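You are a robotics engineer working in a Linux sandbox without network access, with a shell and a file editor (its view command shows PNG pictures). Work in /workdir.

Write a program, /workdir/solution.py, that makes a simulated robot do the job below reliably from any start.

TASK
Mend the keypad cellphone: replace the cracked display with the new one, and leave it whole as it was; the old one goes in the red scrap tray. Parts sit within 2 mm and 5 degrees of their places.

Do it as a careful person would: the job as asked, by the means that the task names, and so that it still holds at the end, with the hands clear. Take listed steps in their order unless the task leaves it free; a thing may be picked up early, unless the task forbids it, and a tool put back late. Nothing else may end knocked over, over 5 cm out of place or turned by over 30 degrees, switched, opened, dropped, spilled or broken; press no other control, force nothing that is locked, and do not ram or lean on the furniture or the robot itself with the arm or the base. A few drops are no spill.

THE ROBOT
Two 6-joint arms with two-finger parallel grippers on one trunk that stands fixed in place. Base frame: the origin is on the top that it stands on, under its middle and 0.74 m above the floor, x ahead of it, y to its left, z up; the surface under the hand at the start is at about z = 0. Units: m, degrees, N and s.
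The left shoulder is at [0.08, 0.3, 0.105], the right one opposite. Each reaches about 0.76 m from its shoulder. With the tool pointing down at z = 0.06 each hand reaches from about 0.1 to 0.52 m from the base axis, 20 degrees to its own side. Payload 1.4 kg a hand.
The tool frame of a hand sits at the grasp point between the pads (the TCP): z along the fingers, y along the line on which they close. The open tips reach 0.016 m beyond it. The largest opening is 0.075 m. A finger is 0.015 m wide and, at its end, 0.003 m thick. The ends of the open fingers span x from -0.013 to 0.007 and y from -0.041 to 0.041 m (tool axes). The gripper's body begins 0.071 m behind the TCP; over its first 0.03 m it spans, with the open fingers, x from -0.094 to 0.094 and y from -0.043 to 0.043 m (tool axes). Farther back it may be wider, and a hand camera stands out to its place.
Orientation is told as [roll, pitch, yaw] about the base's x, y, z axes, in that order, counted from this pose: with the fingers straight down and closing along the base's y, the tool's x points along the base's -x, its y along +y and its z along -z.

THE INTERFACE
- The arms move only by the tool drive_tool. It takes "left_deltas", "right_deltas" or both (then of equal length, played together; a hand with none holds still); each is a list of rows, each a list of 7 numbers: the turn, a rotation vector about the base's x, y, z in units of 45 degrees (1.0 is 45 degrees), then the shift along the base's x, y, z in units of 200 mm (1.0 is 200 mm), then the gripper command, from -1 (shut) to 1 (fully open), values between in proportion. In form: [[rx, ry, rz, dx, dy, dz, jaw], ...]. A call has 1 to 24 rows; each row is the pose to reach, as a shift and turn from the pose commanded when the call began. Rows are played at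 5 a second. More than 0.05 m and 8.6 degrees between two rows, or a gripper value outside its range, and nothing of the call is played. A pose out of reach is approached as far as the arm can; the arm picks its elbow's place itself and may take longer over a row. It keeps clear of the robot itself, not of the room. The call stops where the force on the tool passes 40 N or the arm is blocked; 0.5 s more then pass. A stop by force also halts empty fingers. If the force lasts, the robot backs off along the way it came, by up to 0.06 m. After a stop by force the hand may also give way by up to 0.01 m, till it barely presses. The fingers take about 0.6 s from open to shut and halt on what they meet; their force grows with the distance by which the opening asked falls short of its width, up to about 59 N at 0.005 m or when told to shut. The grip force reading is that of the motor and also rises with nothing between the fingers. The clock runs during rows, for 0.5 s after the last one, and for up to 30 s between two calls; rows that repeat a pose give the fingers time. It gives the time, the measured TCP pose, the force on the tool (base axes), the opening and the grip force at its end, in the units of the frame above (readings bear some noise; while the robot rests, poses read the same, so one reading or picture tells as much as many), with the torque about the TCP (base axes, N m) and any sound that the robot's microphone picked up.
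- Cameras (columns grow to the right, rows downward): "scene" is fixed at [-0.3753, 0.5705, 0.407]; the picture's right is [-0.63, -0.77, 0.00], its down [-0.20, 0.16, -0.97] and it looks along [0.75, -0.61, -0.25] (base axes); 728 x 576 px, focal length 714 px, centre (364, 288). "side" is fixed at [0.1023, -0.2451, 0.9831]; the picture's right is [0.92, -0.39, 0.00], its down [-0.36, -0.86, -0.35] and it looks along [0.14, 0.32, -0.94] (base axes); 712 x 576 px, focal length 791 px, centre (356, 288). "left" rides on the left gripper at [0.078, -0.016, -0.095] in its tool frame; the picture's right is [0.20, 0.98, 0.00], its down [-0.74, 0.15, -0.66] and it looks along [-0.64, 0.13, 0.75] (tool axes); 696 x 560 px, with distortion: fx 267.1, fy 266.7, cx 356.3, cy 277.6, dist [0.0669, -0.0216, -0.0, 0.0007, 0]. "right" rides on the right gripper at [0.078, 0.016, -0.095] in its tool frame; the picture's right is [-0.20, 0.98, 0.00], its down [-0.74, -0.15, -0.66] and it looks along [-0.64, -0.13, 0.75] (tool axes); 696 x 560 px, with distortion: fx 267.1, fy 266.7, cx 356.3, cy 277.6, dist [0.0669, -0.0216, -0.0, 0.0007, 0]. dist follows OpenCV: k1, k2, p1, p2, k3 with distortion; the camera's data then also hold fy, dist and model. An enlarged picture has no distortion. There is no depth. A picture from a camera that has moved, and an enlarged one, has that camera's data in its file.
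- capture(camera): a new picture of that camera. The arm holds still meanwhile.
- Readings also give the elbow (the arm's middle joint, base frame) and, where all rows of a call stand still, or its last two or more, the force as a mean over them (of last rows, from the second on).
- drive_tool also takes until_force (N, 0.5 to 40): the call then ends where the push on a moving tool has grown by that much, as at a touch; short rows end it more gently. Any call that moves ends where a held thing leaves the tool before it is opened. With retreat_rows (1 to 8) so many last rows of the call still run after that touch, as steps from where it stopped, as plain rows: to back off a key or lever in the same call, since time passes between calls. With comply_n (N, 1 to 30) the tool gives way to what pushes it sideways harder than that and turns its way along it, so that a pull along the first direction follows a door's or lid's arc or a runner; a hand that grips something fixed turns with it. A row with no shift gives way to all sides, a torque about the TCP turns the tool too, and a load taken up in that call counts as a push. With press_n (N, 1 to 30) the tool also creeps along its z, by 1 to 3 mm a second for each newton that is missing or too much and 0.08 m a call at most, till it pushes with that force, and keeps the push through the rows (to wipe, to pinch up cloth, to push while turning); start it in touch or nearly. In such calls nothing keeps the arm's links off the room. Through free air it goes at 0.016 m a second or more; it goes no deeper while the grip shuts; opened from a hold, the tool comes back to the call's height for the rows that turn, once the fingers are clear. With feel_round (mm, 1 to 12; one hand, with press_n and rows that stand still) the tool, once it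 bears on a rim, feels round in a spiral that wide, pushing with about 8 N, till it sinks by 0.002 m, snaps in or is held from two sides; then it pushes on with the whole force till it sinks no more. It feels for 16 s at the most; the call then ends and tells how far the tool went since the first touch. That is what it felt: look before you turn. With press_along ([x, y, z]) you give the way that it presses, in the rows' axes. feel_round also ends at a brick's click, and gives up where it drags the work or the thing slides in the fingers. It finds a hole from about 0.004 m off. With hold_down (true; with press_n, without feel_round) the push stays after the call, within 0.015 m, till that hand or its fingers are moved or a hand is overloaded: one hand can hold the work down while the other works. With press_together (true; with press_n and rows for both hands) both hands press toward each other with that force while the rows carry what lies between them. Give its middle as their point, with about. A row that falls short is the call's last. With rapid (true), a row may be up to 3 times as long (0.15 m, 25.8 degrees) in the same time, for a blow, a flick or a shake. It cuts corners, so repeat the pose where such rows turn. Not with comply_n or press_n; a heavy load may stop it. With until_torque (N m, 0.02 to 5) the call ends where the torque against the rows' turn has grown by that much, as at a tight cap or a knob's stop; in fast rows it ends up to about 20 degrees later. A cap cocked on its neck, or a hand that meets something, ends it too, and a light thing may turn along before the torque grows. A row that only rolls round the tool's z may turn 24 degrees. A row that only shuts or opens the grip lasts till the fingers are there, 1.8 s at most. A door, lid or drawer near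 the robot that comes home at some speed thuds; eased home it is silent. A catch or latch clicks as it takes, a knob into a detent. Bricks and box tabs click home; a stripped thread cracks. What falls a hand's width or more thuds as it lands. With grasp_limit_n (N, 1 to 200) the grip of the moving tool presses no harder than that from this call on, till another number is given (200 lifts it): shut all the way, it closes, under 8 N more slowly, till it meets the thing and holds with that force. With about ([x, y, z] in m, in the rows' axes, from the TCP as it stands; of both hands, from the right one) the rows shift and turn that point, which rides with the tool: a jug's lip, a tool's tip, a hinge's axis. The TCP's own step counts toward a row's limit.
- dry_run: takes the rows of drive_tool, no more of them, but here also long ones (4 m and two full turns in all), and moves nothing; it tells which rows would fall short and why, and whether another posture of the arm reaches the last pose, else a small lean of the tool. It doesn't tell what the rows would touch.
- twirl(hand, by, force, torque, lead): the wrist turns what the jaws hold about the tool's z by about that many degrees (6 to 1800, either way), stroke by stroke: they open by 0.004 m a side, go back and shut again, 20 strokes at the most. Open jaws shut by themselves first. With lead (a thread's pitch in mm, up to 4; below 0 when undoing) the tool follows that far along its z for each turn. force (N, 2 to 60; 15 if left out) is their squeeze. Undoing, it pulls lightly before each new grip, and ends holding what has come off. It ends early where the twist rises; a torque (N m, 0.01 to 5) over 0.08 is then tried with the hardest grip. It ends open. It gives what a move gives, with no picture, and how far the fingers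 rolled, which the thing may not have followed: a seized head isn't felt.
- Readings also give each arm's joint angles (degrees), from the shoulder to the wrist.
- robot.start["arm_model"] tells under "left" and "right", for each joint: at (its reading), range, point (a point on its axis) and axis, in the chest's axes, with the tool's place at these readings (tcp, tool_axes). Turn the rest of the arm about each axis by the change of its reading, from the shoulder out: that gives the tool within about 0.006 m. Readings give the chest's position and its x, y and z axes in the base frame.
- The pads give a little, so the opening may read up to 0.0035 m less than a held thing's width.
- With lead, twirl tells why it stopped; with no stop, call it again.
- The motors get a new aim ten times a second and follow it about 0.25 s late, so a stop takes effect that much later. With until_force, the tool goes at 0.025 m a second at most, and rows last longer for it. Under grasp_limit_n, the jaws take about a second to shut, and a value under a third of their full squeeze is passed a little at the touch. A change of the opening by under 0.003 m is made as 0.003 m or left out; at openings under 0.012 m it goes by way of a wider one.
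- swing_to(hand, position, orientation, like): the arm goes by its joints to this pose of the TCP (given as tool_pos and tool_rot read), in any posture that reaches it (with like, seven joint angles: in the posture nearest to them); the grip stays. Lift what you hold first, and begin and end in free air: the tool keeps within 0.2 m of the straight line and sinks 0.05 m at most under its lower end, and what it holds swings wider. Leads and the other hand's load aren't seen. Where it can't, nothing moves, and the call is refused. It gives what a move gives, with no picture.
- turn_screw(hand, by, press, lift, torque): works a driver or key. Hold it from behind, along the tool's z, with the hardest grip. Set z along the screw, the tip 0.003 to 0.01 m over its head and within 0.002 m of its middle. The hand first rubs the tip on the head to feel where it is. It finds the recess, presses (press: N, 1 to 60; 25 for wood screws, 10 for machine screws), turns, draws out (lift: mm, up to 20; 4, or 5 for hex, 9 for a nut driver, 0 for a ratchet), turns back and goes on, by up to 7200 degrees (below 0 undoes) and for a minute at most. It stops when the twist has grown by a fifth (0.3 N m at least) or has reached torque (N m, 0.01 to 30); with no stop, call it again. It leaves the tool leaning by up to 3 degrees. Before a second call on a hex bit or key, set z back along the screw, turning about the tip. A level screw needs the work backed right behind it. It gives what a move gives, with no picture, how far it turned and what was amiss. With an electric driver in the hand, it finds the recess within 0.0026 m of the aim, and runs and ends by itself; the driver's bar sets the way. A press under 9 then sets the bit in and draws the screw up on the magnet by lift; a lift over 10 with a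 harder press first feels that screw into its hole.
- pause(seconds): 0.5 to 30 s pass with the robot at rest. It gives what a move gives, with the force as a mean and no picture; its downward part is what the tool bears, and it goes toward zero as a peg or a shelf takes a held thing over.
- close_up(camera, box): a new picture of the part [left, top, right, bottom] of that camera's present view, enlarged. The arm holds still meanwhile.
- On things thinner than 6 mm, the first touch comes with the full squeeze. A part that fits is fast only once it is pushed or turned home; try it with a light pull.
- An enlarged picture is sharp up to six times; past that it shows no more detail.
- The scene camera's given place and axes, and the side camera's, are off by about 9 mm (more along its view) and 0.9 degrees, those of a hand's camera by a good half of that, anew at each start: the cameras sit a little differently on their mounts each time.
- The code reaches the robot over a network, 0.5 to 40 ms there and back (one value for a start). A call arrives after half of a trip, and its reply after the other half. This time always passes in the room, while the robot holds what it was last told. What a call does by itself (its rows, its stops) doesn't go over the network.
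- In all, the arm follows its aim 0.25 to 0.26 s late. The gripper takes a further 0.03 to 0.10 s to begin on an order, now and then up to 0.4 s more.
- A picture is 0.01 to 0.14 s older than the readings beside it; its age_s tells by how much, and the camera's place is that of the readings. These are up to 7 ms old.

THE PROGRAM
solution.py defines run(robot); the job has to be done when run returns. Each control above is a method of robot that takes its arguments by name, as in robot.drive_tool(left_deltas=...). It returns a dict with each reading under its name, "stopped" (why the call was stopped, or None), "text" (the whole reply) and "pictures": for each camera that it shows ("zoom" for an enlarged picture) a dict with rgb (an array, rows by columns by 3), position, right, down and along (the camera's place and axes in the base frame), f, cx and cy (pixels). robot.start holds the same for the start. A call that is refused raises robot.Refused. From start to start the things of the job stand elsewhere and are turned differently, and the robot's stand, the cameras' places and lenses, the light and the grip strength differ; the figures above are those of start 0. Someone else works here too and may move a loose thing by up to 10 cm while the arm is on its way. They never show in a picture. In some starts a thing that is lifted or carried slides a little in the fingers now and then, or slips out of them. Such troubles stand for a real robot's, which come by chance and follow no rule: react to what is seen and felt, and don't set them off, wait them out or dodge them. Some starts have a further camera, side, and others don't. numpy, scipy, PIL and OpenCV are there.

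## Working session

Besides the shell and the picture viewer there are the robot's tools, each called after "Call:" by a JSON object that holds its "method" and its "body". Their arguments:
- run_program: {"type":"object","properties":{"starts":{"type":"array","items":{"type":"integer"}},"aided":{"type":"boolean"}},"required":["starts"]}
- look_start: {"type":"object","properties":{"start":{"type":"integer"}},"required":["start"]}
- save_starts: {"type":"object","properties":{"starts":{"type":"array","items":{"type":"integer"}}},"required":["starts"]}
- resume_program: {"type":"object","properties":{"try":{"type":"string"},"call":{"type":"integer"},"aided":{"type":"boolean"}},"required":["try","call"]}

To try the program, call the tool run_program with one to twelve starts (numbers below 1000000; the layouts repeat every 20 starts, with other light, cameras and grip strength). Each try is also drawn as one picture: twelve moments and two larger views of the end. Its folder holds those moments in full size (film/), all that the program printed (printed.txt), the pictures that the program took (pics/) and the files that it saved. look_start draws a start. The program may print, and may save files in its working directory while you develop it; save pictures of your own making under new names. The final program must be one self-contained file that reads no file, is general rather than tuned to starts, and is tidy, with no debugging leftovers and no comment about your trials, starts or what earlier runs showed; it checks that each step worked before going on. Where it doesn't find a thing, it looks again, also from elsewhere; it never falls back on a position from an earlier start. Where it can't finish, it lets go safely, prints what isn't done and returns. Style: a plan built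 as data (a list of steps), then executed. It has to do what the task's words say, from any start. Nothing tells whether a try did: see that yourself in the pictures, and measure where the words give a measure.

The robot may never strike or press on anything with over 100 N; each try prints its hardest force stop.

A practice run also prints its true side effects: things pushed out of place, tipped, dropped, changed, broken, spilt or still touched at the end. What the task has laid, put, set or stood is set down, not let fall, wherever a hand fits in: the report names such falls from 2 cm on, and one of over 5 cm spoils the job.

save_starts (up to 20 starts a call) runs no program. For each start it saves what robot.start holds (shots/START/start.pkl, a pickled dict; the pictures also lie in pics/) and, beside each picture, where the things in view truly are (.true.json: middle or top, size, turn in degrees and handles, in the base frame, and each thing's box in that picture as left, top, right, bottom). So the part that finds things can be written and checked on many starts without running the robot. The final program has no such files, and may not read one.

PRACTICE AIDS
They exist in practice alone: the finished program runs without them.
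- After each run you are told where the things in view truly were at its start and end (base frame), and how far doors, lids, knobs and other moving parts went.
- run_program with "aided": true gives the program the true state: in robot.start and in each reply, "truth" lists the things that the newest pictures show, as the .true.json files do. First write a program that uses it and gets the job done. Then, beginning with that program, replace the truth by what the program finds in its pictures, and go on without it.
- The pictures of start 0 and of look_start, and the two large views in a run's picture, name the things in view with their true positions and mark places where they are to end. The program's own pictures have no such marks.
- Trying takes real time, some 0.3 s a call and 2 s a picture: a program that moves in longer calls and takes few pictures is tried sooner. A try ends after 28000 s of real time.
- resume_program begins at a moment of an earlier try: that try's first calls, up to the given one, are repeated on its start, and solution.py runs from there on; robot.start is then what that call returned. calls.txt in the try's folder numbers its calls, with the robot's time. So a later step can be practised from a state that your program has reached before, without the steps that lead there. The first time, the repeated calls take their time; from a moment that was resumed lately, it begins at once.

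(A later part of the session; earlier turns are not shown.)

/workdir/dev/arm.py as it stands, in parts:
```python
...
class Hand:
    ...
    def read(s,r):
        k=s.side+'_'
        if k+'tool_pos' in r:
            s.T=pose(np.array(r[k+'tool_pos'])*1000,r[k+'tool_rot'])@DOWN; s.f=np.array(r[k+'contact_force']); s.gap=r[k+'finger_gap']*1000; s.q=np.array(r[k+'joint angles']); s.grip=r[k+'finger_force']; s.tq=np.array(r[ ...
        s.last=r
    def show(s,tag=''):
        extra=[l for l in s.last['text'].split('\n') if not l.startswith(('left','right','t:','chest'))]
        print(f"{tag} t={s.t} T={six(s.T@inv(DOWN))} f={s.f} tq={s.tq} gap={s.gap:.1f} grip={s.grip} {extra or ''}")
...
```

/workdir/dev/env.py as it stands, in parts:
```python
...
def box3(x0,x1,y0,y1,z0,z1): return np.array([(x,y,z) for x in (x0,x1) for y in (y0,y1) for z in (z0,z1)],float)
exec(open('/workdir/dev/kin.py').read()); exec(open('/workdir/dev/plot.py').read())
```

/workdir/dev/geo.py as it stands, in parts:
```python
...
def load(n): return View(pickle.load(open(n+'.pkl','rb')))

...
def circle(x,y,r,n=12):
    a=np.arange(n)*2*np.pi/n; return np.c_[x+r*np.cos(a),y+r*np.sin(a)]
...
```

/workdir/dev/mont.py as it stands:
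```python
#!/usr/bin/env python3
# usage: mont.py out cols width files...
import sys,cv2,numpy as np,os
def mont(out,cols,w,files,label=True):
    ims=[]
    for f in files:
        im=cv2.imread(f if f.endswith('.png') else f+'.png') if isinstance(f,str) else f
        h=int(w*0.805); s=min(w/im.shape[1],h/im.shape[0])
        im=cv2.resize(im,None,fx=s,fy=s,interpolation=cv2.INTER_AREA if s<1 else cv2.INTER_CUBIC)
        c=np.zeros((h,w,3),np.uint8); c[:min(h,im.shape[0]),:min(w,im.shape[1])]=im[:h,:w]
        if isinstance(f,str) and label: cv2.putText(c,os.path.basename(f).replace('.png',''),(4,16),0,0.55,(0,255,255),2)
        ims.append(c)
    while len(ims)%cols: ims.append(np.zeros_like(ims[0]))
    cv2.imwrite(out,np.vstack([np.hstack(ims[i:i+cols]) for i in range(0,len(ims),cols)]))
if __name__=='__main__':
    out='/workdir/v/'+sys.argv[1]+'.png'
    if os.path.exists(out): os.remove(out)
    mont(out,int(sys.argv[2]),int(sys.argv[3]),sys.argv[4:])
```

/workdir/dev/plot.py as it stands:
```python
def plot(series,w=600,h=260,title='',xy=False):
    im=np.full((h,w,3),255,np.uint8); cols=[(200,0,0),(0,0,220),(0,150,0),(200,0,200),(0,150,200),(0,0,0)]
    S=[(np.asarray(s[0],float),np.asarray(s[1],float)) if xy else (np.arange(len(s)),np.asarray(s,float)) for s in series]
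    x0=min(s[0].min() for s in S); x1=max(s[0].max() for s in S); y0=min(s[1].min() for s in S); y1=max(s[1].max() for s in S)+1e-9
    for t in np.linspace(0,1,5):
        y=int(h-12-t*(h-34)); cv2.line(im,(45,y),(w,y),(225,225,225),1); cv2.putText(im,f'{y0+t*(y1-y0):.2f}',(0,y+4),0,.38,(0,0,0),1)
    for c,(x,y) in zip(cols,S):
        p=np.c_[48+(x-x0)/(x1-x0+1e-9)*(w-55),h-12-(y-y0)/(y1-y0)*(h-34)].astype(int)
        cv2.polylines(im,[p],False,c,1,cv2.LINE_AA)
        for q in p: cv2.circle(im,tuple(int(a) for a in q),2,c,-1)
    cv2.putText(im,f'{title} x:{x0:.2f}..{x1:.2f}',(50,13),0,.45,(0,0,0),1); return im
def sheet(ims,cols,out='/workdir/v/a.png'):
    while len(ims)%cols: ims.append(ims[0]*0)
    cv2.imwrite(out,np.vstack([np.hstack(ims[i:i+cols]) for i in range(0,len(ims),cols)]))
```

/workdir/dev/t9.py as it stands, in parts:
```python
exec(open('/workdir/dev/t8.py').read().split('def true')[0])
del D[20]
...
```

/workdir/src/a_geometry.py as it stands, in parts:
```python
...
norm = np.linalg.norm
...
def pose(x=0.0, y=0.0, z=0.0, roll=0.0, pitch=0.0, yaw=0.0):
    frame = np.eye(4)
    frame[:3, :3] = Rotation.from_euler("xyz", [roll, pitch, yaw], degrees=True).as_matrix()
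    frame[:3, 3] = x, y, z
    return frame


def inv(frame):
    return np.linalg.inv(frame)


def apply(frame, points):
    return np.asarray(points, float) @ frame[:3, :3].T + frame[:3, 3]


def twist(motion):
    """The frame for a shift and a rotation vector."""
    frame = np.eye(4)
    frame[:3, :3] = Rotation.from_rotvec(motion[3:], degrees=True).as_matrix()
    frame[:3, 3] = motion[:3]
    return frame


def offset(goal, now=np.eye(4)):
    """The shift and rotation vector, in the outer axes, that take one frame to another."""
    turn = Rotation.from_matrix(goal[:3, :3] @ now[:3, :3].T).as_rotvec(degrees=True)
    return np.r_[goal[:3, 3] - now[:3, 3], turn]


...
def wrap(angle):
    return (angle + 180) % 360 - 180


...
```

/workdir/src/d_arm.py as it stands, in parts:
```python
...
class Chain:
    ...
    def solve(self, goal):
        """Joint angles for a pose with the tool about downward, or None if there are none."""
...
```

Call:
{"method": "run_program", "body": {"starts": [5,8,13,15,17,19], "aided": true}}

```text
start 5: the program ran to its end; ended at 28 s after 20 calls; force stops 0; side effects: none; picture: runs/011_start5/film.png
truly, at the start (base frame, m): new display middle [0.183, -0.111, 0.014], turned -90.0 degrees; grey chassis middle [0.355, 0.01, 0.031], turned -90.0 degrees; red back cover middle [0.355, 0.01, 0.035], turned -90.0 degrees; scrap top [0.415, -0.22, 0.004], turned -90.0 degrees; ribbed parts rest middle [0.35, 0.235, 0.006], turned -90.0 degrees; red scrap tray middle [0.415, -0.22, 0.013], turned -90.0 degrees; spare part rest middle [0.183, -0.111, 0.006], turned -90.0 degrees; leaflet middle [0.594, 0.021, 0.133], turned -95.0 degrees
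truly, at the end (base frame, m): new display middle [0.183, -0.111, 0.014], turned -90.0 degrees; grey chassis middle [0.355, 0.01, 0.031], turned -90.0 degrees; red back cover middle [0.355, 0.01, 0.035], turned -90.0 degrees; scrap top [0.415, -0.22, 0.004], turned -90.0 degrees; ribbed parts rest middle [0.35, 0.235, 0.006], turned -90.0 degrees; red scrap tray middle [0.415, -0.22, 0.013], turned -90.0 degrees; spare part rest middle [0.183, -0.111, 0.006], turned -90.0 degrees; leaflet middle [0.594, 0.021, 0.133], turned -95.0 degrees

start 8: the program ran to its end; ended at 28 s after 20 calls; force stops 0; side effects: none; picture: runs/011_start8/film.png
truly, at the start (base frame, m): new display middle [0.204, -0.001, 0.014], turned -81.0 degrees; grey chassis middle [0.305, 0.11, 0.031], turned -90.0 degrees; red back cover middle [0.305, 0.11, 0.035], turned -90.0 degrees; scrap top [0.365, -0.12, 0.004], turned -90.0 degrees; ribbed parts rest middle [0.3, 0.335, 0.006], turned -90.0 degrees; red scrap tray middle [0.365, -0.12, 0.013], turned -90.0 degrees; leaflet middle [0.584, 0.02, 0.133], turned -77.0 degrees; spare part rest middle [0.204, -0.001, 0.006], turned -81.0 degrees
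truly, at the end (base frame, m): new display middle [0.204, -0.001, 0.014], turned -81.0 degrees; grey chassis middle [0.305, 0.11, 0.031], turned -90.0 degrees; red back cover middle [0.305, 0.11, 0.035], turned -90.0 degrees; scrap top [0.365, -0.12, 0.004], turned -90.0 degrees; ribbed parts rest middle [0.3, 0.335, 0.006], turned -90.0 degrees; red scrap tray middle [0.365, -0.12, 0.013], turned -90.0 degrees; spare part rest middle [0.204, -0.001, 0.006], turned -81.0 degrees; leaflet middle [0.584, 0.02, 0.133], turned -77.0 degrees

start 13: the program ran to its end; ended at 28 s after 20 calls; force stops 0; side effects: none; picture: runs/011_start13/film.png
truly, at the start (base frame, m): new display middle [0.136, 0.044, 0.014], turned -101.0 degrees; grey chassis middle [0.255, 0.11, 0.031], turned -90.0 degrees; red back cover middle [0.255, 0.11, 0.035], turned -90.0 degrees; scrap top [0.315, -0.12, 0.004], turned -90.0 degrees; leaflet middle [0.545, 0.2, 0.133], turned -92.0 degrees; ribbed parts rest middle [0.25, 0.335, 0.006], turned -90.0 degrees; red scrap tray middle [0.315, -0.12, 0.013], turned -90.0 degrees; spare part rest middle [0.136, 0.044, 0.006], turned -101.0 degrees
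truly, at the end (base frame, m): new display middle [0.136, 0.044, 0.014], turned -101.0 degrees; grey chassis middle [0.255, 0.11, 0.031], turned -90.0 degrees; red back cover middle [0.255, 0.11, 0.035], turned -90.0 degrees; scrap top [0.315, -0.12, 0.004], turned -90.0 degrees; ribbed parts rest middle [0.25, 0.335, 0.006], turned -90.0 degrees; red scrap tray middle [0.315, -0.12, 0.013], turned -90.0 degrees; leaflet middle [0.545, 0.2, 0.133], turned -92.0 degrees; spare part rest middle [0.136, 0.044, 0.006], turned -101.0 degrees

start 15: the program ran to its end; ended at 27 s after 20 calls; force stops 0; side effects: none; picture: runs/011_start15/film.png
truly, at the start (base frame, m): new display middle [0.184, 0.037, 0.014], turned -120.0 degrees; grey chassis middle [0.305, 0.11, 0.031], turned -90.0 degrees; red back cover middle [0.305, 0.11, 0.035], turned -90.0 degrees; scrap top [0.365, -0.12, 0.004], turned -90.0 degrees; ribbed parts rest middle [0.3, 0.335, 0.006], turned -90.0 degrees; leaflet middle [0.565, 0.158, 0.133], turned -96.0 degrees; red scrap tray middle [0.365, -0.12, 0.013], turned -90.0 degrees; spare part rest middle [0.184, 0.037, 0.006], turned -120.0 degrees
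truly, at the end (base frame, m): new display middle [0.184, 0.037, 0.014], turned -120.0 degrees; grey chassis middle [0.305, 0.11, 0.031], turned -90.0 degrees; red back cover middle [0.305, 0.11, 0.035], turned -90.0 degrees; scrap top [0.365, -0.12, 0.004], turned -90.0 degrees; ribbed parts rest middle [0.3, 0.335, 0.006], turned -90.0 degrees; red scrap tray middle [0.365, -0.12, 0.013], turned -90.0 degrees; leaflet middle [0.565, 0.158, 0.133], turned -96.0 degrees; spare part rest middle [0.184, 0.037, 0.006], turned -120.0 degrees

start 17: the program ran to its end; ended at 28 s after 20 calls; force stops 0; side effects: none; picture: runs/011_start17/film.png
truly, at the start (base frame, m): new display middle [0.189, -0.057, 0.014], turned -116.0 degrees; grey chassis middle [0.305, 0.06, 0.031], turned -90.0 degrees; red back cover middle [0.305, 0.06, 0.035], turned -90.0 degrees; scrap top [0.365, -0.17, 0.004], turned -90.0 degrees; ribbed parts rest middle [0.3, 0.285, 0.006], turned -90.0 degrees; red scrap tray middle [0.365, -0.17, 0.013], turned -90.0 degrees; leaflet middle [0.57, 0.009, 0.133], turned -92.0 degrees; spare part rest middle [0.189, -0.057, 0.006], turned -116.0 degrees
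truly, at the end (base frame, m): new display middle [0.189, -0.057, 0.014], turned -116.0 degrees; grey chassis middle [0.305, 0.06, 0.031], turned -90.0 degrees; red back cover middle [0.305, 0.06, 0.035], turned -90.0 degrees; scrap top [0.365, -0.17, 0.004], turned -90.0 degrees; ribbed parts rest middle [0.3, 0.285, 0.006], turned -90.0 degrees; red scrap tray middle [0.365, -0.17, 0.013], turned -90.0 degrees; spare part rest middle [0.189, -0.057, 0.006], turned -116.0 degrees; leaflet middle [0.57, 0.009, 0.133], turned -92.0 degrees

start 19: the program ran to its end; ended at 28 s after 20 calls; force stops 0; side effects: none; picture: runs/011_start19/film.png
truly, at the start (base frame, m): new display middle [0.236, 0.005, 0.014], turned -111.0 degrees; grey chassis middle [0.355, 0.11, 0.031], turned -90.0 degrees; red back cover middle [0.355, 0.11, 0.035], turned -90.0 degrees; scrap top [0.415, -0.12, 0.004], turned -90.0 degrees; ribbed parts rest middle [0.35, 0.335, 0.006], turned -90.0 degrees; red scrap tray middle [0.415, -0.12, 0.013], turned -90.0 degrees; leaflet middle [0.627, 0.161, 0.133], turned -89.0 degrees; spare part rest middle [0.236, 0.005, 0.006], turned -111.0 degrees
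truly, at the end (base frame, m): new display middle [0.236, 0.005, 0.014], turned -111.0 degrees; grey chassis middle [0.355, 0.11, 0.031], turned -90.0 degrees; red back cover middle [0.355, 0.11, 0.035], turned -90.0 degrees; scrap top [0.415, -0.12, 0.004], turned -90.0 degrees; ribbed parts rest middle [0.35, 0.335, 0.006], turned -90.0 degrees; red scrap tray middle [0.415, -0.12, 0.013], turned -90.0 degrees; leaflet middle [0.627, 0.161, 0.133], turned -89.0 degrees; spare part rest middle [0.236, 0.005, 0.006], turned -111.0 degrees
```

```bash
cd /workdir; ls runs/011_start5 runs/011_start5/pics | tr '\n' ' '; python3 - <<'EOF'
import pickle,cv2,sys
sys.path.insert(0,'dev'); from mont import mont
ims=[pickle.load(open(f'runs/011_start{s}/{n}.pkl','rb'))['rgb'][:,:,::-1].copy() for s in (5,13) for n in ('left_s0','left_s1','left_s2','left_s3','right_s0','right_s1','right_s2','left_cal')]
mont('v/a.png',4,480,ims)
EOF
```

```text
runs/011_start5: calls.txt film film.png left_cal.pkl left_s0.pkl left_s1.pkl left_s2.pkl left_s3.pkl pics printed.txt right_cal.pkl right_s0.pkl right_s1.pkl right_s2.pkl solution.py  runs/011_start5/pics: 000_left.json 000_left.png 000_right.json 000_right.png 000_scene.json 000_scene.png 000_side.json 000_side.png 002_zoom.json 002_zoom.png 004_left.json 004_left.png 007_left.json 007_left.png 009_left.json 009_left.png 011_left.json 011_left.png 015_zoom.json 015_zoom.png 018_right.json 018_right.png 020_right.json 020_right.png 022_right.json 022_right.png 
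```

View /workdir/v/a.png

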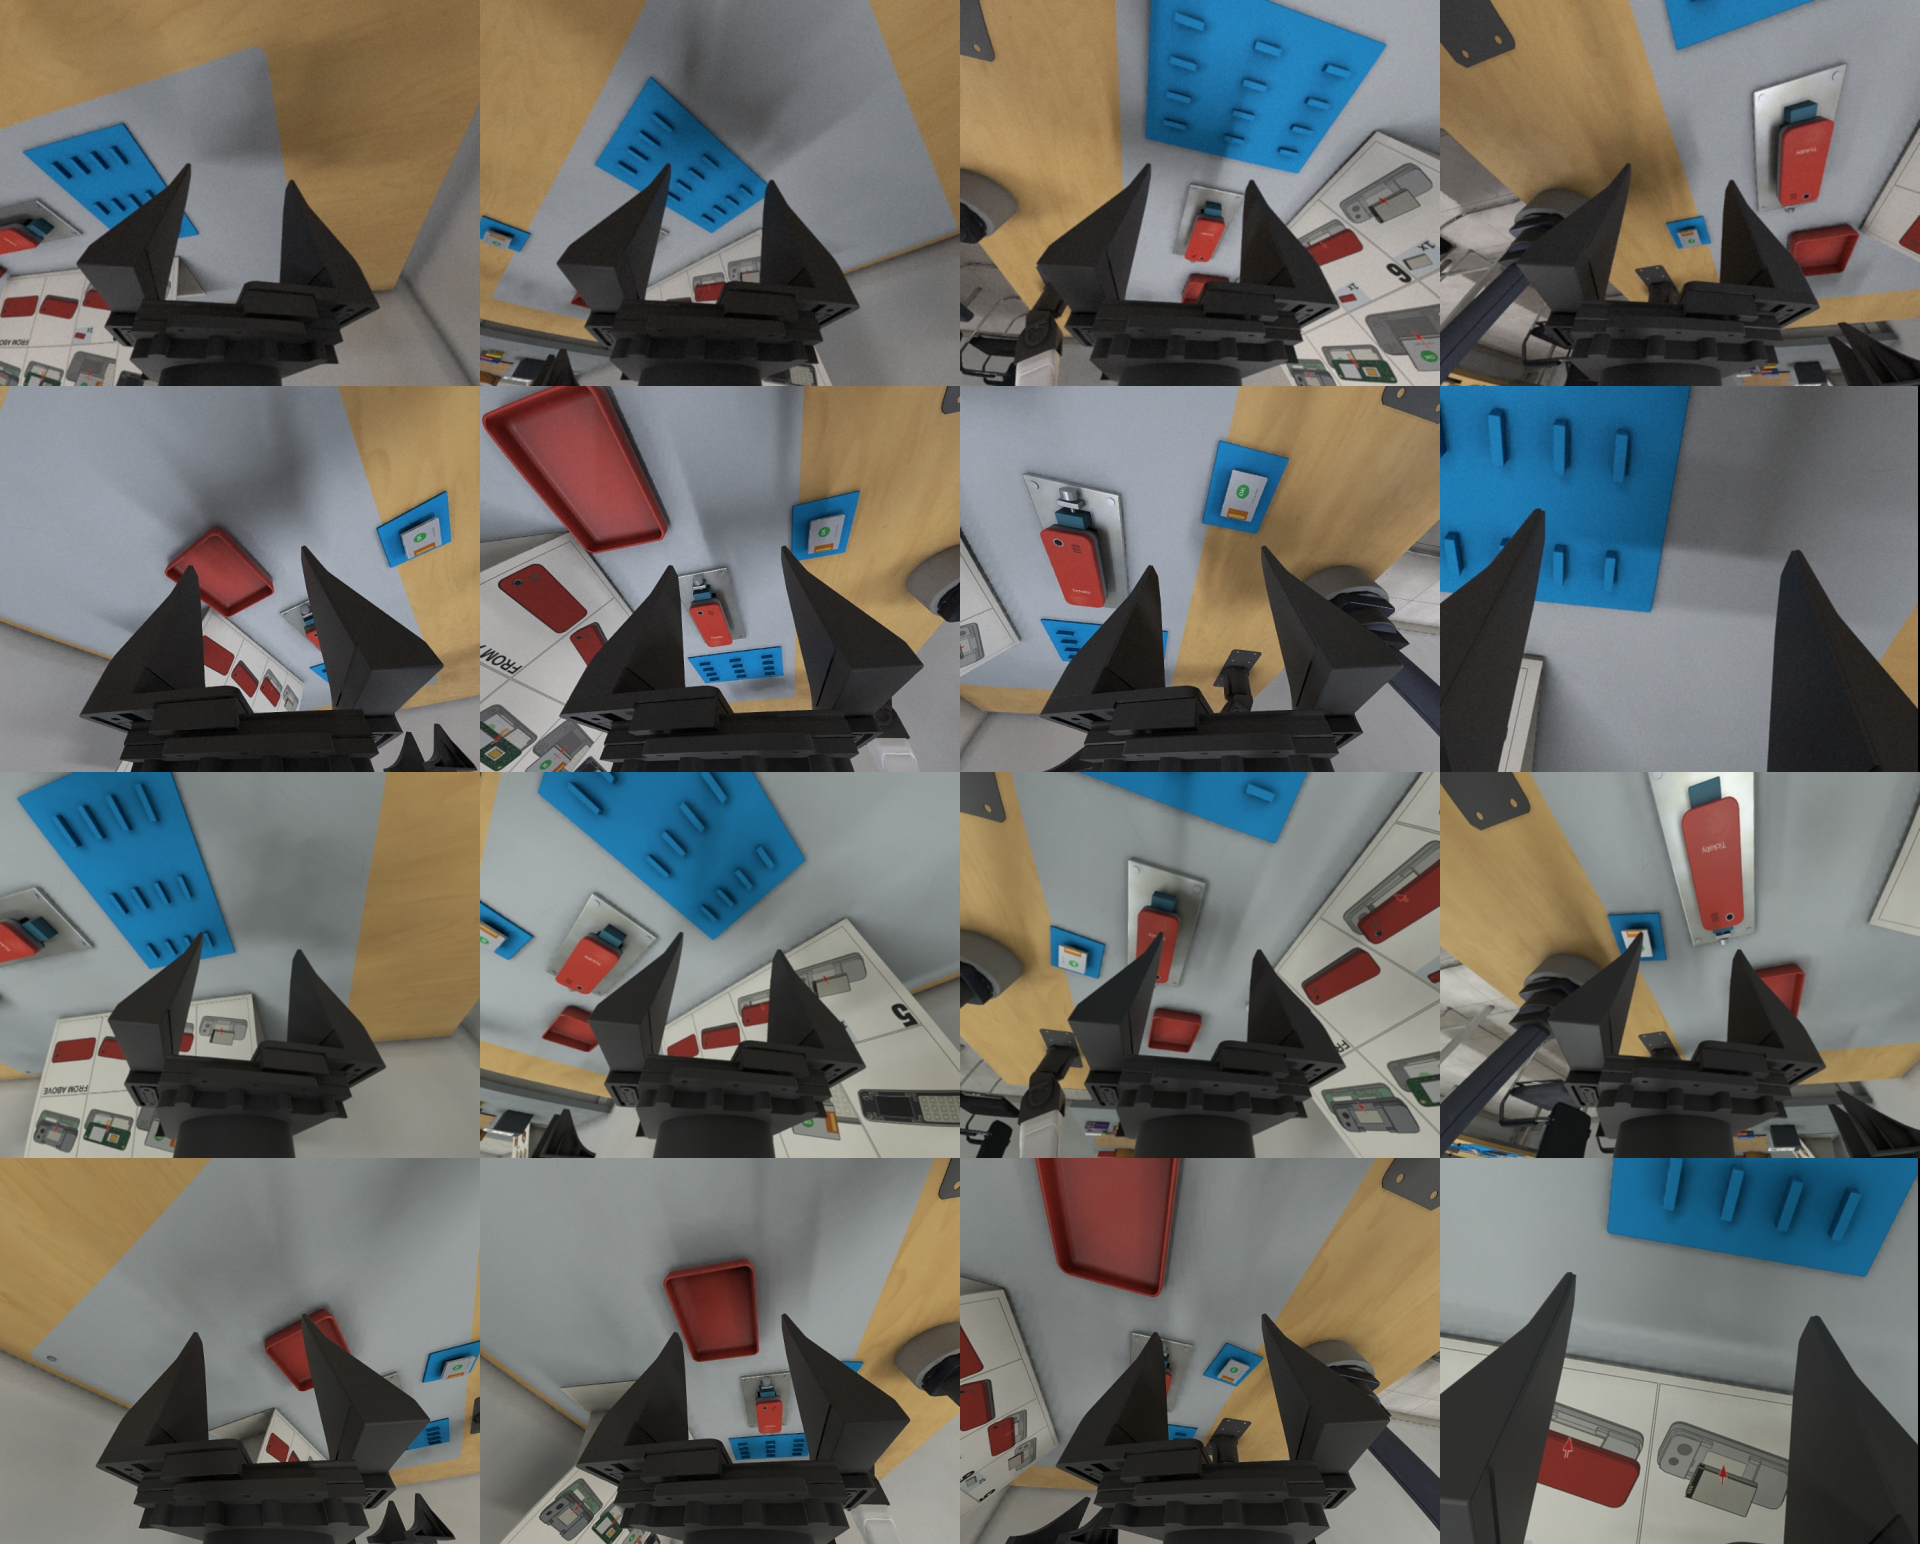

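```bash
cd /workdir; cat > src/b_shapes.py <<'EOF'
# ----------------------------------------------------------------------------------------- shapes

# How the logarithm of (red, green, blue) changes on entering an outline; ANY stands for any change.
ANY, LIGHT, DARK, RED, GREEN, BLUE, YELLOW = range(7)
TONES = np.array([(0, 0, 0), (0.58, 0.58, 0.58), (-0.58, -0.58, -0.58), (1, -0.5, -0.5),
                  (-0.8, 1, -0.2), (-1, 0.3, 0.7), (0.6, 0.4, -1)])
# An edge is sharp from everywhere, or only where the wall at it faces toward or away from the eye.
ALWAYS, NEAR, FAR = 0, 1, -1


def box(x0, x1, y0, y1, radius=0, facets=4):
    """A rectangle, anticlockwise from its corner at (x1, y1)."""
    corners = np.array([(x1, y1), (x0, y1), (x0, y0), (x1, y0)], float)
    if not radius:
        return corners
    centres = corners - radius * np.array([(1, 1), (-1, 1), (-1, -1), (1, -1)])
    angles = np.radians(90 * np.arange(4)[:, None] + np.linspace(0, 90, facets + 1))
    return (centres[:, None] + radius * np.stack([np.cos(angles), np.sin(angles)], -1)).reshape(-1, 2)


def slab(length, width, radius=0, facets=4):
    return box(-length / 2, length / 2, -width / 2, width / 2, radius, facets)


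def disc(x, y, radius, facets=16):
    angles = np.arange(facets) * 2 * np.pi / facets
    return np.c_[x + radius * np.cos(angles), y + radius * np.sin(angles)]


class Shape:
    """Points on the edges of a rigid thing, and the convex solids by which it hides things."""

    def __init__(self):
        self.points, self.along, self.outward = np.zeros((3, 0, 3))
        self.tone, self.facing = np.zeros((2, 0), int)
        self.solids = []

    def segment(self, start, end, outward, tone, count, facing=ALWAYS):
        start, run = np.array(start, float), np.subtract(end, start)
        self.points = np.r_[self.points, start + run * (np.arange(count)[:, None] + 0.5) / count]
        self.along = np.r_[self.along, [run / norm(run)] * count]
        self.outward = np.r_[self.outward, [outward] * count]
        self.tone = np.r_[self.tone, [tone] * count]
        self.facing = np.r_[self.facing, [facing] * count]
        return self

    def edge(self, outline, z, tone, facing=ALWAYS, step=2.0, sides=None):
        """Add a level outline, or the listed sides of it."""
        for side in range(len(outline)) if sides is None else sides:
            start, end = np.array(outline[side]), np.array(outline[(side + 1) % len(outline)])
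            length = norm(end - start)
            dx, dy = (end - start) / length
            self.segment((*start, z), (*end, z), (dy, -dx, 0), tone, max(1, round(length / step)), facing)
        return self

    def hull(self, corners):
        self.solids.append(np.unique(ConvexHull(corners).equations.round(5), axis=0))
        return self

    def solid(self, outline, bottom, top):
        return self.hull([(x, y, z) for x, y in outline for z in (bottom, top)])

    def block(self, outline, bottom, top, tone, step=2.0, sides=None):
        """Add a solid with upright walls, and its silhouette."""
        self.edge(outline, bottom, tone, NEAR, step, sides).edge(outline, top, tone, FAR, step, sides)
        return self.solid(outline, bottom, top)

    def placed(self, frame):
        shape = copy.copy(self)
        shape.points = apply(frame, self.points)
        shape.along, shape.outward = self.along @ frame[:3, :3].T, self.outward @ frame[:3, :3].T
        shape.solids = [faces @ inv(frame) for faces in self.solids]
        return shape

    def __add__(self, other):
        shape = Shape()
        for name in ("points", "along", "outward", "tone", "facing"):
            setattr(shape, name, np.r_[getattr(self, name), getattr(other, name)])
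        shape.solids = self.solids + other.solids
        return shape

    def hides(self, eye, points, margin):
        """Which points lie behind the solids, grown by the margin, as seen from the eye."""
        hidden = np.zeros(len(points), bool)
        for faces in self.solids:
            rate = (points - eye) @ faces[:, :3].T + 1e-9
            crossing = (margin - faces[:, :3] @ eye - faces[:, 3]) / rate
            enters = np.where(rate < 0, crossing, 0).max(1, initial=0)
            hidden |= enters < np.where(rate > 0, crossing, 1).min(1, initial=1)
        return hidden


@functools.lru_cache
def gripper(gap):
    """The fingers and the body of a hand, in its tool's frame."""
    shape = Shape()
    for side in (1, -1):
        def at(x, out, z):
            return x, side * (gap / 2 + out), z

        def section(z, back, thickness):
            return [at(x, out, z) for x in (6.5, back) for out in (0, thickness)]

        shape.segment(at(6.5, 2.91, 14), at(6.5, 6.85, -8), (0, side, 0), DARK, 14)
        shape.segment(at(6.5, 8.5, -14), at(6.5, 15, -29.5), (0, side, 0), DARK, 10)
        shape.segment(at(5, 0, 15.3), at(-4, 0, 15.3), (0, -side, 0), DARK, 8, NEAR)
        shape.segment(at(-5.94, 0, 14), at(-23.5, 0.3, -6), (0, -side, 0), DARK, 12, NEAR)
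        shape.segment(at(6, 1.1, 16), at(6, 2, 16), (0, 0, 1), DARK, 4)
        shape.hull(section(16, -5, 2.7) + section(-11, -29, 6.6))
        shape.hull(section(-11, -29, 6.6) + section(-50, -80, 22))
    return shape.solid(box(-90, 10, -65, 65), -110, -50)


def vice():
    """The vice with the phone's front shell in it; x runs from the keypad to the camera end."""
    shape = Shape().edge(slab(187.2, 87.4), 5.8, ANY, FAR, step=5).solid(slab(100, 36), 6, 22)
    for x, y in itertools.product((-86, 86), (-36, 36)):
        shape.edge(disc(x, y, 4.05, 8), 7, ANY)
    shape.block(box(-69.9, -56, -12.9, 12.9), 6.4, 22.9, BLUE, step=1.2, sides=(0, 1, 2))
    shape.block(box(56, 69.9, -12.9, 12.9), 6.4, 22.9, BLUE, step=1.2, sides=(0, 2, 3))
    shape.solid(box(74, 100, -11, 11), 6, 21).solid(slab(111.6, 46.6, 9), 22, 23)
    shape.edge(slab(112, 47, 9), 24.1, DARK, FAR).edge(slab(112, 47, 9), 21.9, DARK, NEAR)
    shape.edge(box(-50, -8, -18, 18, 3), 23.9, LIGHT, step=1.5, sides=(4, 9, 14, 19))
    for x, y in itertools.product(np.arange(-45.5, -13, 8), (-11.5, 0, 11.5)):
        shape.edge(disc(x, y, 1.35, 6), 23.9, LIGHT)
    for x, y in itertools.product((-48, 48), (-14, 14)):
        shape.solid(disc(x, y, 3.5, 8), 23, 27)
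    return shape


def ribbed_rest():
    shape = Shape().block(slab(150, 220), 1.2, 3, BLUE, step=5)
    for x, y in itertools.product((-45, -15, 15, 45), RIB_ROWS):
        rib = box(x - 2.8, x + 2.8, y - 12.8, y + 12.8)
        shape.edge(rib, 12, LIGHT, step=6).solid(rib, 3, 12)
    return shape


def spare_rest():
    return Shape().block(slab(80, 70), 1.2, 3, BLUE, step=3).solid(slab(46, 37), 3, 17)


def scrap_tray():
    return Shape().block(slab(130, 100, 8), 1, 24, RED, step=4).edge(slab(130, 100, 8), 24, ANY, NEAR, step=8)


def display(new):
    """The back of a display: a new one bears a green spot, the cracked one a red cross."""
    shape = Shape().edge(slab(44, 35), 3.9, ANY, FAR, step=1.5).solid(slab(44, 35), 0, 3.8)
    shape.edge(box(-22, -12, -11, 11), 3.9, YELLOW, step=1.2, sides=(0, 2, 3))
    shape.edge(box(-20.5, -17.4, -9, 9), 3.9, LIGHT, step=1.5)
    if new:
        return shape.edge(disc(6, 2, 6.5, 24), 3.9, GREEN)
    for angle in (45, -45):
        shape += Shape().edge(slab(23, 1.8), 3.9, RED, sides=(0, 2)).placed(pose(5, 1, yaw=angle))
    return shape


def board():
    shape = Shape().edge(slab(107.7, 42.7, 7.5), 0.8, GREEN, FAR).solid(slab(107.7, 42.7, 7.5), 0, 0.8)
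    shape.edge(box(6.1, 39.9, -14.9, 14.9), 2.7, LIGHT, FAR).edge(box(-29.9, -4.2, -8.9, 8.9), 2.7, LIGHT, FAR)
    shape.edge(box(-26, -10.1, -5.9, 5.9), 2.7, YELLOW, step=1.5)
    return shape.edge(disc(48, 14, 3.2), 0.8, RED).edge(disc(-48, 14, 3.2), 0.8, RED)


def chassis():
    shape = Shape().block(slab(111.8, 46.8, 9), 0.1, 7.1, ANY, step=2.5)
    rim = slab(108.6, 43.6, 7.5, 2)
    for end in ([(-24.5, 21.8), *rim[3:9], (-24.5, -21.8)], [(29.5, -21.8), *rim[9:], *rim[:3], (29.5, 21.8)]):
        shape.edge(end, 12.2, ANY, FAR, step=2.5, sides=range(7)).solid(end, 7, 12.4)
    for x, y in itertools.product((-24.5, 19), (-22, 17.4)):
        shape.solid(box(x, x + 10, y, y + 4.6), 7, 12.4)
    shape.edge(box(-15.5, 20.5, -11, 11), 7.1, LIGHT, step=1.5)
    return shape.edge(disc(44, 8, 4), 12.6, DARK).edge(disc(40, -8, 6, 24), 12.6, DARK)


def battery():
    label = box(-26.2, 21.4, -16.85, 16.85)
    shape = Shape().edge(label, 5.3, LIGHT, FAR, step=1.5, sides=(0, 1, 2)).edge(label, 5.3, LIGHT, step=1, sides=[3])
    shape.edge(box(-22.5, -13.5, -13.4, -4.4), 5.3, DARK, step=1, sides=(1, 2))
    for y in (5, 8, 11):
        shape.edge(box(23.5, 26.5, y - 0.9, y + 0.9), 5.3, YELLOW, step=1.5)
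    return shape.solid(slab(53, 34), 0, 5.2)


def cover():
    shape = Shape().block(slab(113, 48, 9.5), 0, 6.4, RED, step=2.5)
    return shape.edge(disc(44, 8, 4.8), 7.2, BLUE).edge(disc(44, 8, 3.6), 7.2, DARK)


EOF
cat > src/c_vision.py <<'EOF'
# ----------------------------------------------------------------------------------------- vision

@dataclass
class Fit:
    """Where a shape was seen, the share of its edge points that met an edge, and how many were in view."""
    frame: np.ndarray
    share: float
    count: int

    def good(self, share=0.55, count=25):
        return self.share >= share and self.count >= count


class View:
    """A picture of a hand's camera, with the camera's frame and the gripper that is in the way."""

    def __init__(self, picture, camera, blinds=None):
        rgb, self.focal = picture["rgb"], picture["f"]
        self.centre = np.array([picture["cx"], picture["cy"]]) - 0.5
        if picture.get("dist") is not None:
            ideal = np.array([[self.focal, 0, self.centre[0]], [0, self.focal, self.centre[1]], [0, 0, 1]])
            lens = ideal.copy()
            lens[1, 1] = picture["fy"]
            rgb = cv2.undistort(rgb, lens, np.array(picture["dist"]), None, ideal)
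        self.log = cv2.GaussianBlur(np.log(rgb.astype(np.float32) + 12), (0, 0), 0.7)
        self.size = np.array(rgb.shape[1::-1])
        self.camera, self.eye, self.blinds = camera, camera[:3, 3], blinds or Shape()

    def behind(self, shape):
        """The same view, with one more shape in the way."""
        view = copy.copy(self)
        view.blinds = self.blinds + shape
        return view

    def project(self, points):
        local = apply(inv(self.camera), points)
        return local[..., :2] / np.maximum(local[..., 2:], 1) * self.focal + self.centre

    def scale(self, frame):
        """Pixels to the millimetre at a frame's origin."""
        return self.focal / max(apply(inv(self.camera), frame[:3, 3])[2], 50)

    def visible(self, shape, frame):
        """The indices of the shape's edge points that the picture should show."""
        eye, points = apply(inv(frame), self.eye), apply(frame, shape.points)
        pixels = self.project(points)
        shown = shape.facing * ((eye - shape.points) * shape.outward).sum(1) >= 0
        shown &= ((pixels > 4) & (pixels < self.size - 5)).all(1)
        shown &= ~shape.hides(eye, shape.points, -0.25) & ~self.blinds.hides(self.eye, points, 0.8)
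        return np.flatnonzero(shown)

    def edges(self, shape, frame, shown, reach):
        """For each shown point: the nearest fitting edge in the picture, its normal and its weight."""
        points = shape.points[shown]
        pixels = self.project(apply(frame, points))
        along = self.project(apply(frame, points + 0.1 * shape.along[shown])) - pixels
        along /= norm(along, axis=1)[:, None] + 1e-9
        normal = along[:, ::-1] * (-1, 1)
        outward = self.project(apply(frame, points + 0.1 * shape.outward[shown])) - pixels
        normal *= np.where((outward * normal).sum(1) < 0, -1, 1)[:, None]

        steps = np.arange(-reach - 1, reach + 1.1, 0.5)
        profile = 0
        for aside in (-1.5, 0, 1.5):
            line = pixels[:, None] + steps[:, None] * normal[:, None] + aside * along[:, None]
            profile = profile + self.sample(self.log, line) / 3
        change, tone = profile[:, :-2] - profile[:, 2:], shape.tone[shown]
        strength = np.where((tone == ANY)[:, None], norm(change, axis=2), (change * TONES[tone][:, None]).sum(2))
        before, here, after, steps = strength[:, :-2], strength[:, 1:-1], strength[:, 2:], steps[2:-2]
        peaks = (here >= before) & (here > after) & (here > 0.04)
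        merit = np.sqrt(here * peaks) * np.exp(-0.5 * (steps / (0.8 * reach)) ** 2)
        best = np.arange(len(shown)), merit.argmax(1)
        before, here, after, found = before[best], here[best], after[best], peaks[best]
        step = found * (steps[best[1]] + 0.25 * (before - after) / np.minimum(before - 2 * here + after, -1e-9))
        return pixels + step[:, None] * normal, normal, found * np.minimum(here / 0.12, 1)

    @staticmethod
    def sample(image, pixels):
        return cv2.remap(image, pixels.astype(np.float32), None, cv2.INTER_LINEAR, borderMode=cv2.BORDER_REPLICATE)

    def track(self, shape, guess, spread, within=3.0):
        """Refine a frame that is right to within so many millimetres.

        The spread tells how far the shape is expected to be shifted along and turned about its axes.
        """
        middle = pose(*shape.points.mean(0))
        frame, stiffness, reach = guess, 1 / np.square(spread), within * self.scale(guess @ middle)
        for reach in [*np.geomspace(max(reach, 3), 2, 5), 2]:
            shown = self.visible(shape, frame)
            if len(shown) < 8:
                return Fit(guess, 0, len(shown))
            targets, normal, weight = self.edges(shape, frame, shown, round(reach))
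            arms = shape.points[shown] - middle[:3, 3]
            for tighter in range(2, 6):
                seen = inv(self.camera) @ frame
                local = apply(seen, shape.points[shown])
                ray = local[:, :2] / local[:, 2:]
                miss = ((ray * self.focal + self.centre - targets) * normal).sum(1)
                pull = (np.c_[normal, -(ray * normal).sum(1)] * self.focal / local[:, 2:]) @ seen[:3, :3]
                slope = np.c_[pull, np.radians(np.cross(arms, pull))]
                width = max(reach / tighter, 0.5)
                trust = weight / (width * (1 + (miss / width) ** 2)) ** 2
                drift = offset(inv(guess @ middle) @ frame @ middle)
                step = np.linalg.solve(slope.T @ (slope * trust[:, None]) + np.diag(stiffness),
                                       slope.T @ (trust * miss) + stiffness * drift)
                frame = frame @ middle @ twist(-step) @ inv(middle)
        near = max(0.8, 0.25 * self.scale(frame @ middle))
        return Fit(frame, np.mean((weight > 0) & (abs(miss) < near)), len(shown))

    def candidates(self, shape, plane, span, turns, cell, count):
        """Likely frames of a shape that lies on a plane, within span of the plane's origin."""
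        shown = np.flatnonzero((shape.facing != NEAR) & ~shape.hides(np.array([0, 0, 1e3]), shape.points, -0.25))
        shown = shown[np.linspace(0, len(shown) - 1, min(len(shown), 120)).astype(int)]
        inner, border = int(span / cell), int(norm(shape.points[:, :2], axis=1).max() / cell) + 2
        ticks = np.arange(-inner - border, inner + border + 1) * cell
        smooth = cv2.GaussianBlur(self.log, (0, 0), 0.4 * cell * self.scale(plane))

        @functools.cache
        def gradients(z):
            pixels = self.project(apply(plane, np.stack(np.meshgrid(ticks, ticks, z), -1)[:, :, 0]))
            flat = self.sample(smooth, pixels)
            inside = ((pixels > 2) & (pixels < self.size - 3)).all(2)[..., None]
            return [cv2.Sobel(flat, -1, *axis, scale=0.25) * inside for axis in ((1, 0), (0, 1))]

        @functools.cache
        def response(z, tone, sector):
            gx, gy = gradients(z)
            cos, sin = np.cos(sector * np.pi / 12), np.sin(sector * np.pi / 12)
            across, along = -cos * gx - sin * gy, norm(cos * gy - sin * gx, axis=2)
            strength = norm(across, axis=2) if tone == ANY else across @ TONES[tone]
            return cv2.dilate(np.clip((strength - 1.5 * along) / 0.15, 0, 1).astype(np.float32), np.ones((3, 3)))

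        scores = np.zeros((len(turns), 2 * inner + 1, 2 * inner + 1), np.float32)
        for score, turn in zip(scores, turns):
            spin = pose(yaw=turn)
            points, outward = apply(spin, shape.points[shown]), apply(spin, shape.outward[shown])
            sectors = np.round(np.arctan2(outward[:, 1], outward[:, 0]) * 12 / np.pi).astype(int) % 24
            for (x, y, z), tone, sector in zip(points, shape.tone[shown], sectors):
                column, row = border + round(x / cell), border + round(y / cell)
                score += response(2 * cell * round(z / (2 * cell)), tone, sector)[
                    row:row + 2 * inner + 1, column:column + 2 * inner + 1]
            score[:] = cv2.blur(score, (3, 3))
        for _ in range(count):
            turn, row, column = np.unravel_index(scores.argmax(), scores.shape)
            yield plane @ pose((column - inner) * cell, (row - inner) * cell, yaw=turns[turn])
            alike = abs(wrap(np.subtract(turns, turns[turn]))) < 20
            scores[alike, max(row - 3, 0):row + 4, max(column - 3, 0):column + 4] = 0

    def search(self, shape, plane, span, turns, cell, spread, count=5):
        """The best fit of a shape that lies on or near a plane."""
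        fits = [self.track(shape, frame, spread, 2.5 * cell)
                for frame in self.candidates(shape, plane, span, turns, cell, count)]
        return max(fits, key=lambda fit: fit.share * fit.count / (fit.count + 20))


EOF
cat > dev/new.py <<'EOF'
import sys,pickle,glob,json,time; sys.path.insert(0,'/workdir/dev')
RIB_ROWS=(-75,0,75)
for f in sorted(glob.glob('/workdir/src/[a-y]_*.py')): exec(open(f).read())
from mont import mont
exec(open('/workdir/dev/plot.py').read())
np.set_printoptions(precision=2,suppress=True,linewidth=220)
def six(T): return np.r_[T[:3,3],Rotation.from_matrix(T[:3,:3]).as_euler('xyz',degrees=True)]
def gam(im,g=0.6): return (255*(im/255.)**g).astype(np.uint8)
def rgbof(v): return np.clip(np.exp(v.log)-12,0,255).astype(np.uint8)
def draw(v,items,up=2,g=0.7,crop=True):
    im=cv2.resize(gam(rgbof(v),g)[:,:,::-1],None,fx=up,fy=up,interpolation=cv2.INTER_CUBIC); allp=[]
    for it in items:
        m,T=it[:2]; u=it[2] if len(it)>2 else v; i=u.visible(m,T)
        if len(i)==0: continue
        tg,n,w=u.edges(m,T,i,2); uv=u.project(apply(T,m.points[i])); allp+=list(uv)
        for p,ww,t in zip(uv,w,tg): cv2.circle(im,tuple(np.round(((p+.5)*up-.5)*16).astype(int)),20,(0,255,0) if ww>0 and norm(t-p)<.9 else (255,0,255),-1,cv2.LINE_AA,4)
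    if crop and allp:
        a=np.maximum((np.min(allp,0)-12)*up,0).astype(int); b=((np.max(allp,0)+12)*up).astype(int); im=im[a[1]:b[1],a[0]:b[0]]
    return im
def rectify(v,T,z,xr,yr,ppm=6,grid=10):
    X,Y=np.meshgrid(np.arange(xr[0],xr[1],1/ppm),np.arange(yr[1],yr[0],-1/ppm)); im=gam(v.sample(rgbof(v),v.project(apply(T,np.stack([X,Y,X*0+z],-1)))),.6)[:,:,::-1].copy(); o=im.copy()
    for x in range(int(np.ceil(xr[0]/grid))*grid,int(xr[1])+1,grid):
        u=int(round((x-xr[0])*ppm)); cv2.line(o,(u,0),(u,im.shape[0]),(0,255,255),1); cv2.putText(im,str(x),(u+2,12),0,0.4,(0,255,255),1)
    for y in range(int(np.ceil(yr[0]/grid))*grid,int(yr[1])+1,grid):
        u=int(round((yr[1]-y)*ppm)); cv2.line(o,(0,u),(im.shape[1],u),(0,255,255),1); cv2.putText(im,str(y),(2,u-2),0,0.4,(0,255,255),1)
    return cv2.addWeighted(im,0.75,o,0.25,0)
EOF
cat > /tmp/a.py <<'EOF'
exec(open('/workdir/dev/new.py').read())
import os
S=dict(phone=(vice()+cover().placed(pose(z=31.2))+chassis().placed(pose(z=24.1)),'red back cover',0),rest=(ribbed_rest(),'ribbed parts rest',0),spare=(display(True).placed(pose(z=12))+spare_rest(),'new display',0),tray=(scrap_tray(),'red scrap tray',0))
out=[];ims=[]
for d in sorted(glob.glob('runs/01[01]_*')):
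  for side in ('left','right'):
    z=pickle.load(open(f'{d}/{side}_cal.pkl','rb')); v=View(z,z['T']@z['mount']); f=v.track(gripper(z['gap']),z['T'],(6,6,6,.4,.4,.4),within=9); mount=inv(f.frame)@v.camera
    tr={t['name']:t for t in z['truth']}; line=f'{d[5:]:12s}{side[0]} cal {f.share:.2f}'
    for name,(sh,tn,_) in S.items():
        if side=='right' and name not in('tray','spare') or side=='left' and name=='tray': continue
        t=tr[tn]; G=pose(*np.array(t['centre'][:2])*1000,yaw=t['yaw']); res=[]
        for p in sorted(glob.glob(f'{d}/{side}_s?.pkl')):
            z=pickle.load(open(p,'rb')); v=View(z,z['T']@mount,gripper(z['gap']).placed(z['T']))
            if len(v.visible(sh,G))<len(sh.points)*.2: continue
            f=v.search(sh,G,50,np.arange(-12,13,4),2.5,(8,8,8,4,4,6),count=3); res.append((f.share*f.count,f,v)); out.append((p,name,G,f,mount))
        if res:
            _,f,v=max(res,key=lambda r:r[0]); e=offset(f.frame,G); line+=f' |{name} {f.share:.2f} {f.count:3d} '+' '.join(f'{x:5.1f}' for x in e)
            if d[-2:] in('t5','13'): ims.append(draw(v,[(sh,f.frame)],up=3))
    print(line)
pickle.dump([(p,n,G,f.frame,f.share,f.count,m) for p,n,G,f,m in out],open('v/survey.pkl','wb')); mont('v/a.png',5,390,ims)
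EOF
time python3 /tmp/a.py
```

```text
010_start0  l cal 1.00 |phone 0.76 464   4.1  -5.7   2.1  -0.5   0.3   0.2 |rest 0.98 223   4.2   2.4  -0.1   1.2  -1.7   0.2 |spare 1.00 100  -0.1 -15.9   2.6  -2.2  -1.0   0.5
010_start0  r cal 1.00 |spare 1.00  86 -17.7   2.4   2.3   0.7   1.9   3.0 |tray 0.99  76  -9.9   8.3  -3.1  -0.9   0.4   1.9
010_start1  l cal 0.97 |phone 0.75 379  -3.6   0.1  -1.1  -0.1   0.9  -2.1 |rest 0.95 185  -0.4   0.3  -1.7  -0.3   0.1  -1.8 |spare 1.00  78  -4.2  -1.7  -3.0  -0.1   1.1  -1.7
010_start1  r cal 1.00
010_start10 l cal 1.00 |phone 0.71 353   3.2  -3.2   0.0  -0.5   0.4   0.9 |rest 0.95 248   2.5   1.6  -1.8   0.8  -0.8   0.9
010_start10 r cal 1.00 |spare 1.00 100   3.5   5.6 -10.5   0.8  -3.3   2.0 |tray 0.98 121   8.2  11.9  -1.1   0.4  -2.4   1.5
010_start11 l cal 1.00 |phone 0.65 389  -6.7   1.5  -6.2   0.2   4.1  -0.5 |rest 0.94 248  -2.9  -4.6  -1.0  -1.4   1.2  -0.7
010_start11 r cal 0.96 |tray 0.94 131   8.2   5.2  -3.9   0.5  -0.1  -1.0
010_start12 l cal 1.00 |phone 0.64 411  -2.8   0.3   1.6  -0.9   1.3   1.9 |rest 0.98 210   0.5  -2.1  -1.8  -0.0   0.0   1.7
010_start12 r cal 1.00 |spare 1.00  58   4.8  13.1  -3.3  -0.3  -1.1  -2.7 |tray 0.93 127  -1.4   0.3  -0.0  -0.5  -2.7  -3.4
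010_start14 l cal 1.00 |phone 0.59 410  -2.3 -19.1   2.4  -2.8   1.2  -3.4 |rest 0.97 247   7.7  -5.9  -0.9  -1.0  -2.4  -3.0
010_start14 r cal 1.00 |tray 0.97  86  18.1   5.8   9.8   5.2  -2.8  -1.7
010_start16 l cal 1.00 |phone 0.76 402 -15.7   5.3 -10.3  -1.6   3.7  -7.5 |rest 0.97 229 -10.8   2.1   1.0  -0.6   5.0  -7.2
010_start16 r cal 1.00 |spare 1.00  87  -8.2  -8.1  -2.8  -2.5   2.8   0.9 |tray 0.63 142   2.1  -9.1 -15.3  -3.1  -8.5   0.6
010_start2  l cal 1.00 |phone 0.62 385 -18.0  20.4 -23.4   4.8   7.5  -4.5 |rest 0.95 244 -24.7  -0.3  -6.2   1.1   8.5  -4.1
010_start2  r cal 0.96 |spare 1.00 100  -2.2   1.3  -3.9  -0.4   0.5  -0.4 |tray 0.47 131  -7.7  -9.2   5.0  -1.8  -0.8  -1.3
010_start3  l cal 0.99 |phone 0.65 460   3.0  -0.9   0.2   0.1   1.4  -3.2 |rest 0.95 239  -6.8   1.2  -3.2   1.7   1.4  -2.6 |spare 1.00 100   5.5  -0.7   1.4  -0.3  -0.3  -2.5
010_start3  r cal 1.00 |spare 1.00  87  -3.0  10.1   4.3   1.2   1.9   0.2 |tray 0.66 125  -6.9  -3.0  -1.9  -1.6  -2.0  -2.6
010_start4  l cal 1.00 |phone 0.72 320  -0.6  -3.6  -1.3  -1.5   1.4   0.7 |rest 0.91 206   3.0  -0.7  -1.6   0.0   0.1   0.7
010_start4  r cal 1.00 |tray 0.74 129  -6.5  -7.8 -12.3   0.8   3.5   1.3
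010_start7  l cal 0.99 |phone 0.74 365  22.5   4.3  -8.8   0.9  -0.6   2.5 |rest 0.97 258   2.8   1.6  -0.9   0.2  -1.1   2.6 |spare 1.00  67   4.9  -9.9   4.4  -2.4  -0.2   3.2
010_start7  r cal 1.00 |spare 1.00  88  -6.7  -8.2 -12.0  -1.5  -2.1   5.5 |tray 0.96 131   4.4  12.9  -3.0  -1.6  -1.4   5.3
010_start9  l cal 1.00 |phone 0.67 443   4.6  -4.8   2.0  -0.1   1.0  -2.5 |rest 0.97 243   1.4   3.7   0.4   1.4  -0.6  -2.4 |spare 1.00 100   1.4  -8.0  -0.9  -0.8  -1.0  -2.8
010_start9  r cal 1.00
011_start13 l cal 1.00 |phone 0.78 307   0.5  -9.2  -0.7  -1.3   0.1   1.0 |rest 0.91 232   5.5   3.6  -3.2   0.6  -1.4   1.1 |spare 0.87 100  -0.3 -14.4  -2.8  -1.5  -0.8   1.2
011_start13 r cal 1.00 |spare 1.00 100   1.2  15.2   4.5   2.6  -0.9  -2.6 |tray 0.94 129   2.9   5.2   1.7  -1.1  -1.8  -2.5
011_start15 l cal 1.00 |phone 0.70 382  -8.1  -3.9   0.4  -1.8   3.9   0.7 |rest 0.98 216  -3.3  -8.3  -3.3  -2.6   1.2   0.7 |spare 1.00 100 -11.8  -0.1  -0.9  -1.4   3.8   0.4
011_start15 r cal 1.00 |spare 1.00 100  -8.8   5.8  -1.8   1.1   1.8   2.1 |tray 0.92 129  -0.4  11.9  -7.1   0.7   2.6   2.9
011_start17 l cal 1.00 |phone 0.78 426  -2.0   4.1  -3.8  -0.3   2.8   1.4 |rest 0.98 245  -5.3  -1.9  -0.7  -0.6   2.5   1.7 |spare 1.00 100   0.1   8.2  -6.0   0.4   2.7   1.6
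011_start17 r cal 1.00 |spare 1.00 100  -0.3   1.3  -1.6   0.0   0.7   3.8 |tray 0.96 138   3.9   7.5  -4.0  -0.1   2.6   4.0
011_start19 l cal 1.00 |phone 0.51 356   5.0 -30.7   3.9  -3.1   1.3  -5.8 |rest 0.97 244  16.0  -4.2   3.4   0.9  -5.5  -4.0 |spare 1.00  75  -6.1 -44.8   4.8  -5.1  -2.4  -4.3
011_start19 r cal 1.00 |spare 1.00  86  -9.2  11.9  -0.7   2.8   2.0  -2.2 |tray 0.90 127  -1.6  10.6  -5.0   2.6   2.1  -2.1
011_start5  l cal 1.00 |phone 0.60 395  -7.1 -13.5   1.8  -3.3   1.1   1.4 |rest 0.96 248  -2.2 -10.7  -3.2  -2.7  -1.0   1.6 |spare 1.00  77  -6.7 -27.3   4.6  -3.4   0.8   1.2
011_start5  r cal 0.97 |spare 1.00 100  -0.5   1.2  -4.5   0.7  -1.6   0.9 |tray 0.75 131   7.8   9.3  -2.5   0.3  -1.8   1.5
011_start8  l cal 1.00 |phone 0.71 381   9.4 -10.3   0.0  -0.4  -4.0   0.6 |rest 0.96 227   7.0   4.1  -1.3   2.0  -3.2   0.6 |spare 1.00 100   2.3 -23.2   1.2  -2.8  -3.3   1.3
011_start8  r cal 1.00 |spare 1.00 100   9.0 -29.2  -6.2  -3.7   2.9  -0.8 |tray 0.66 137  -5.6 -22.1  -9.9  -4.5   1.1  -1.8
real	0m19.437s
user	0m19.613s
sys	0m0.955s
```

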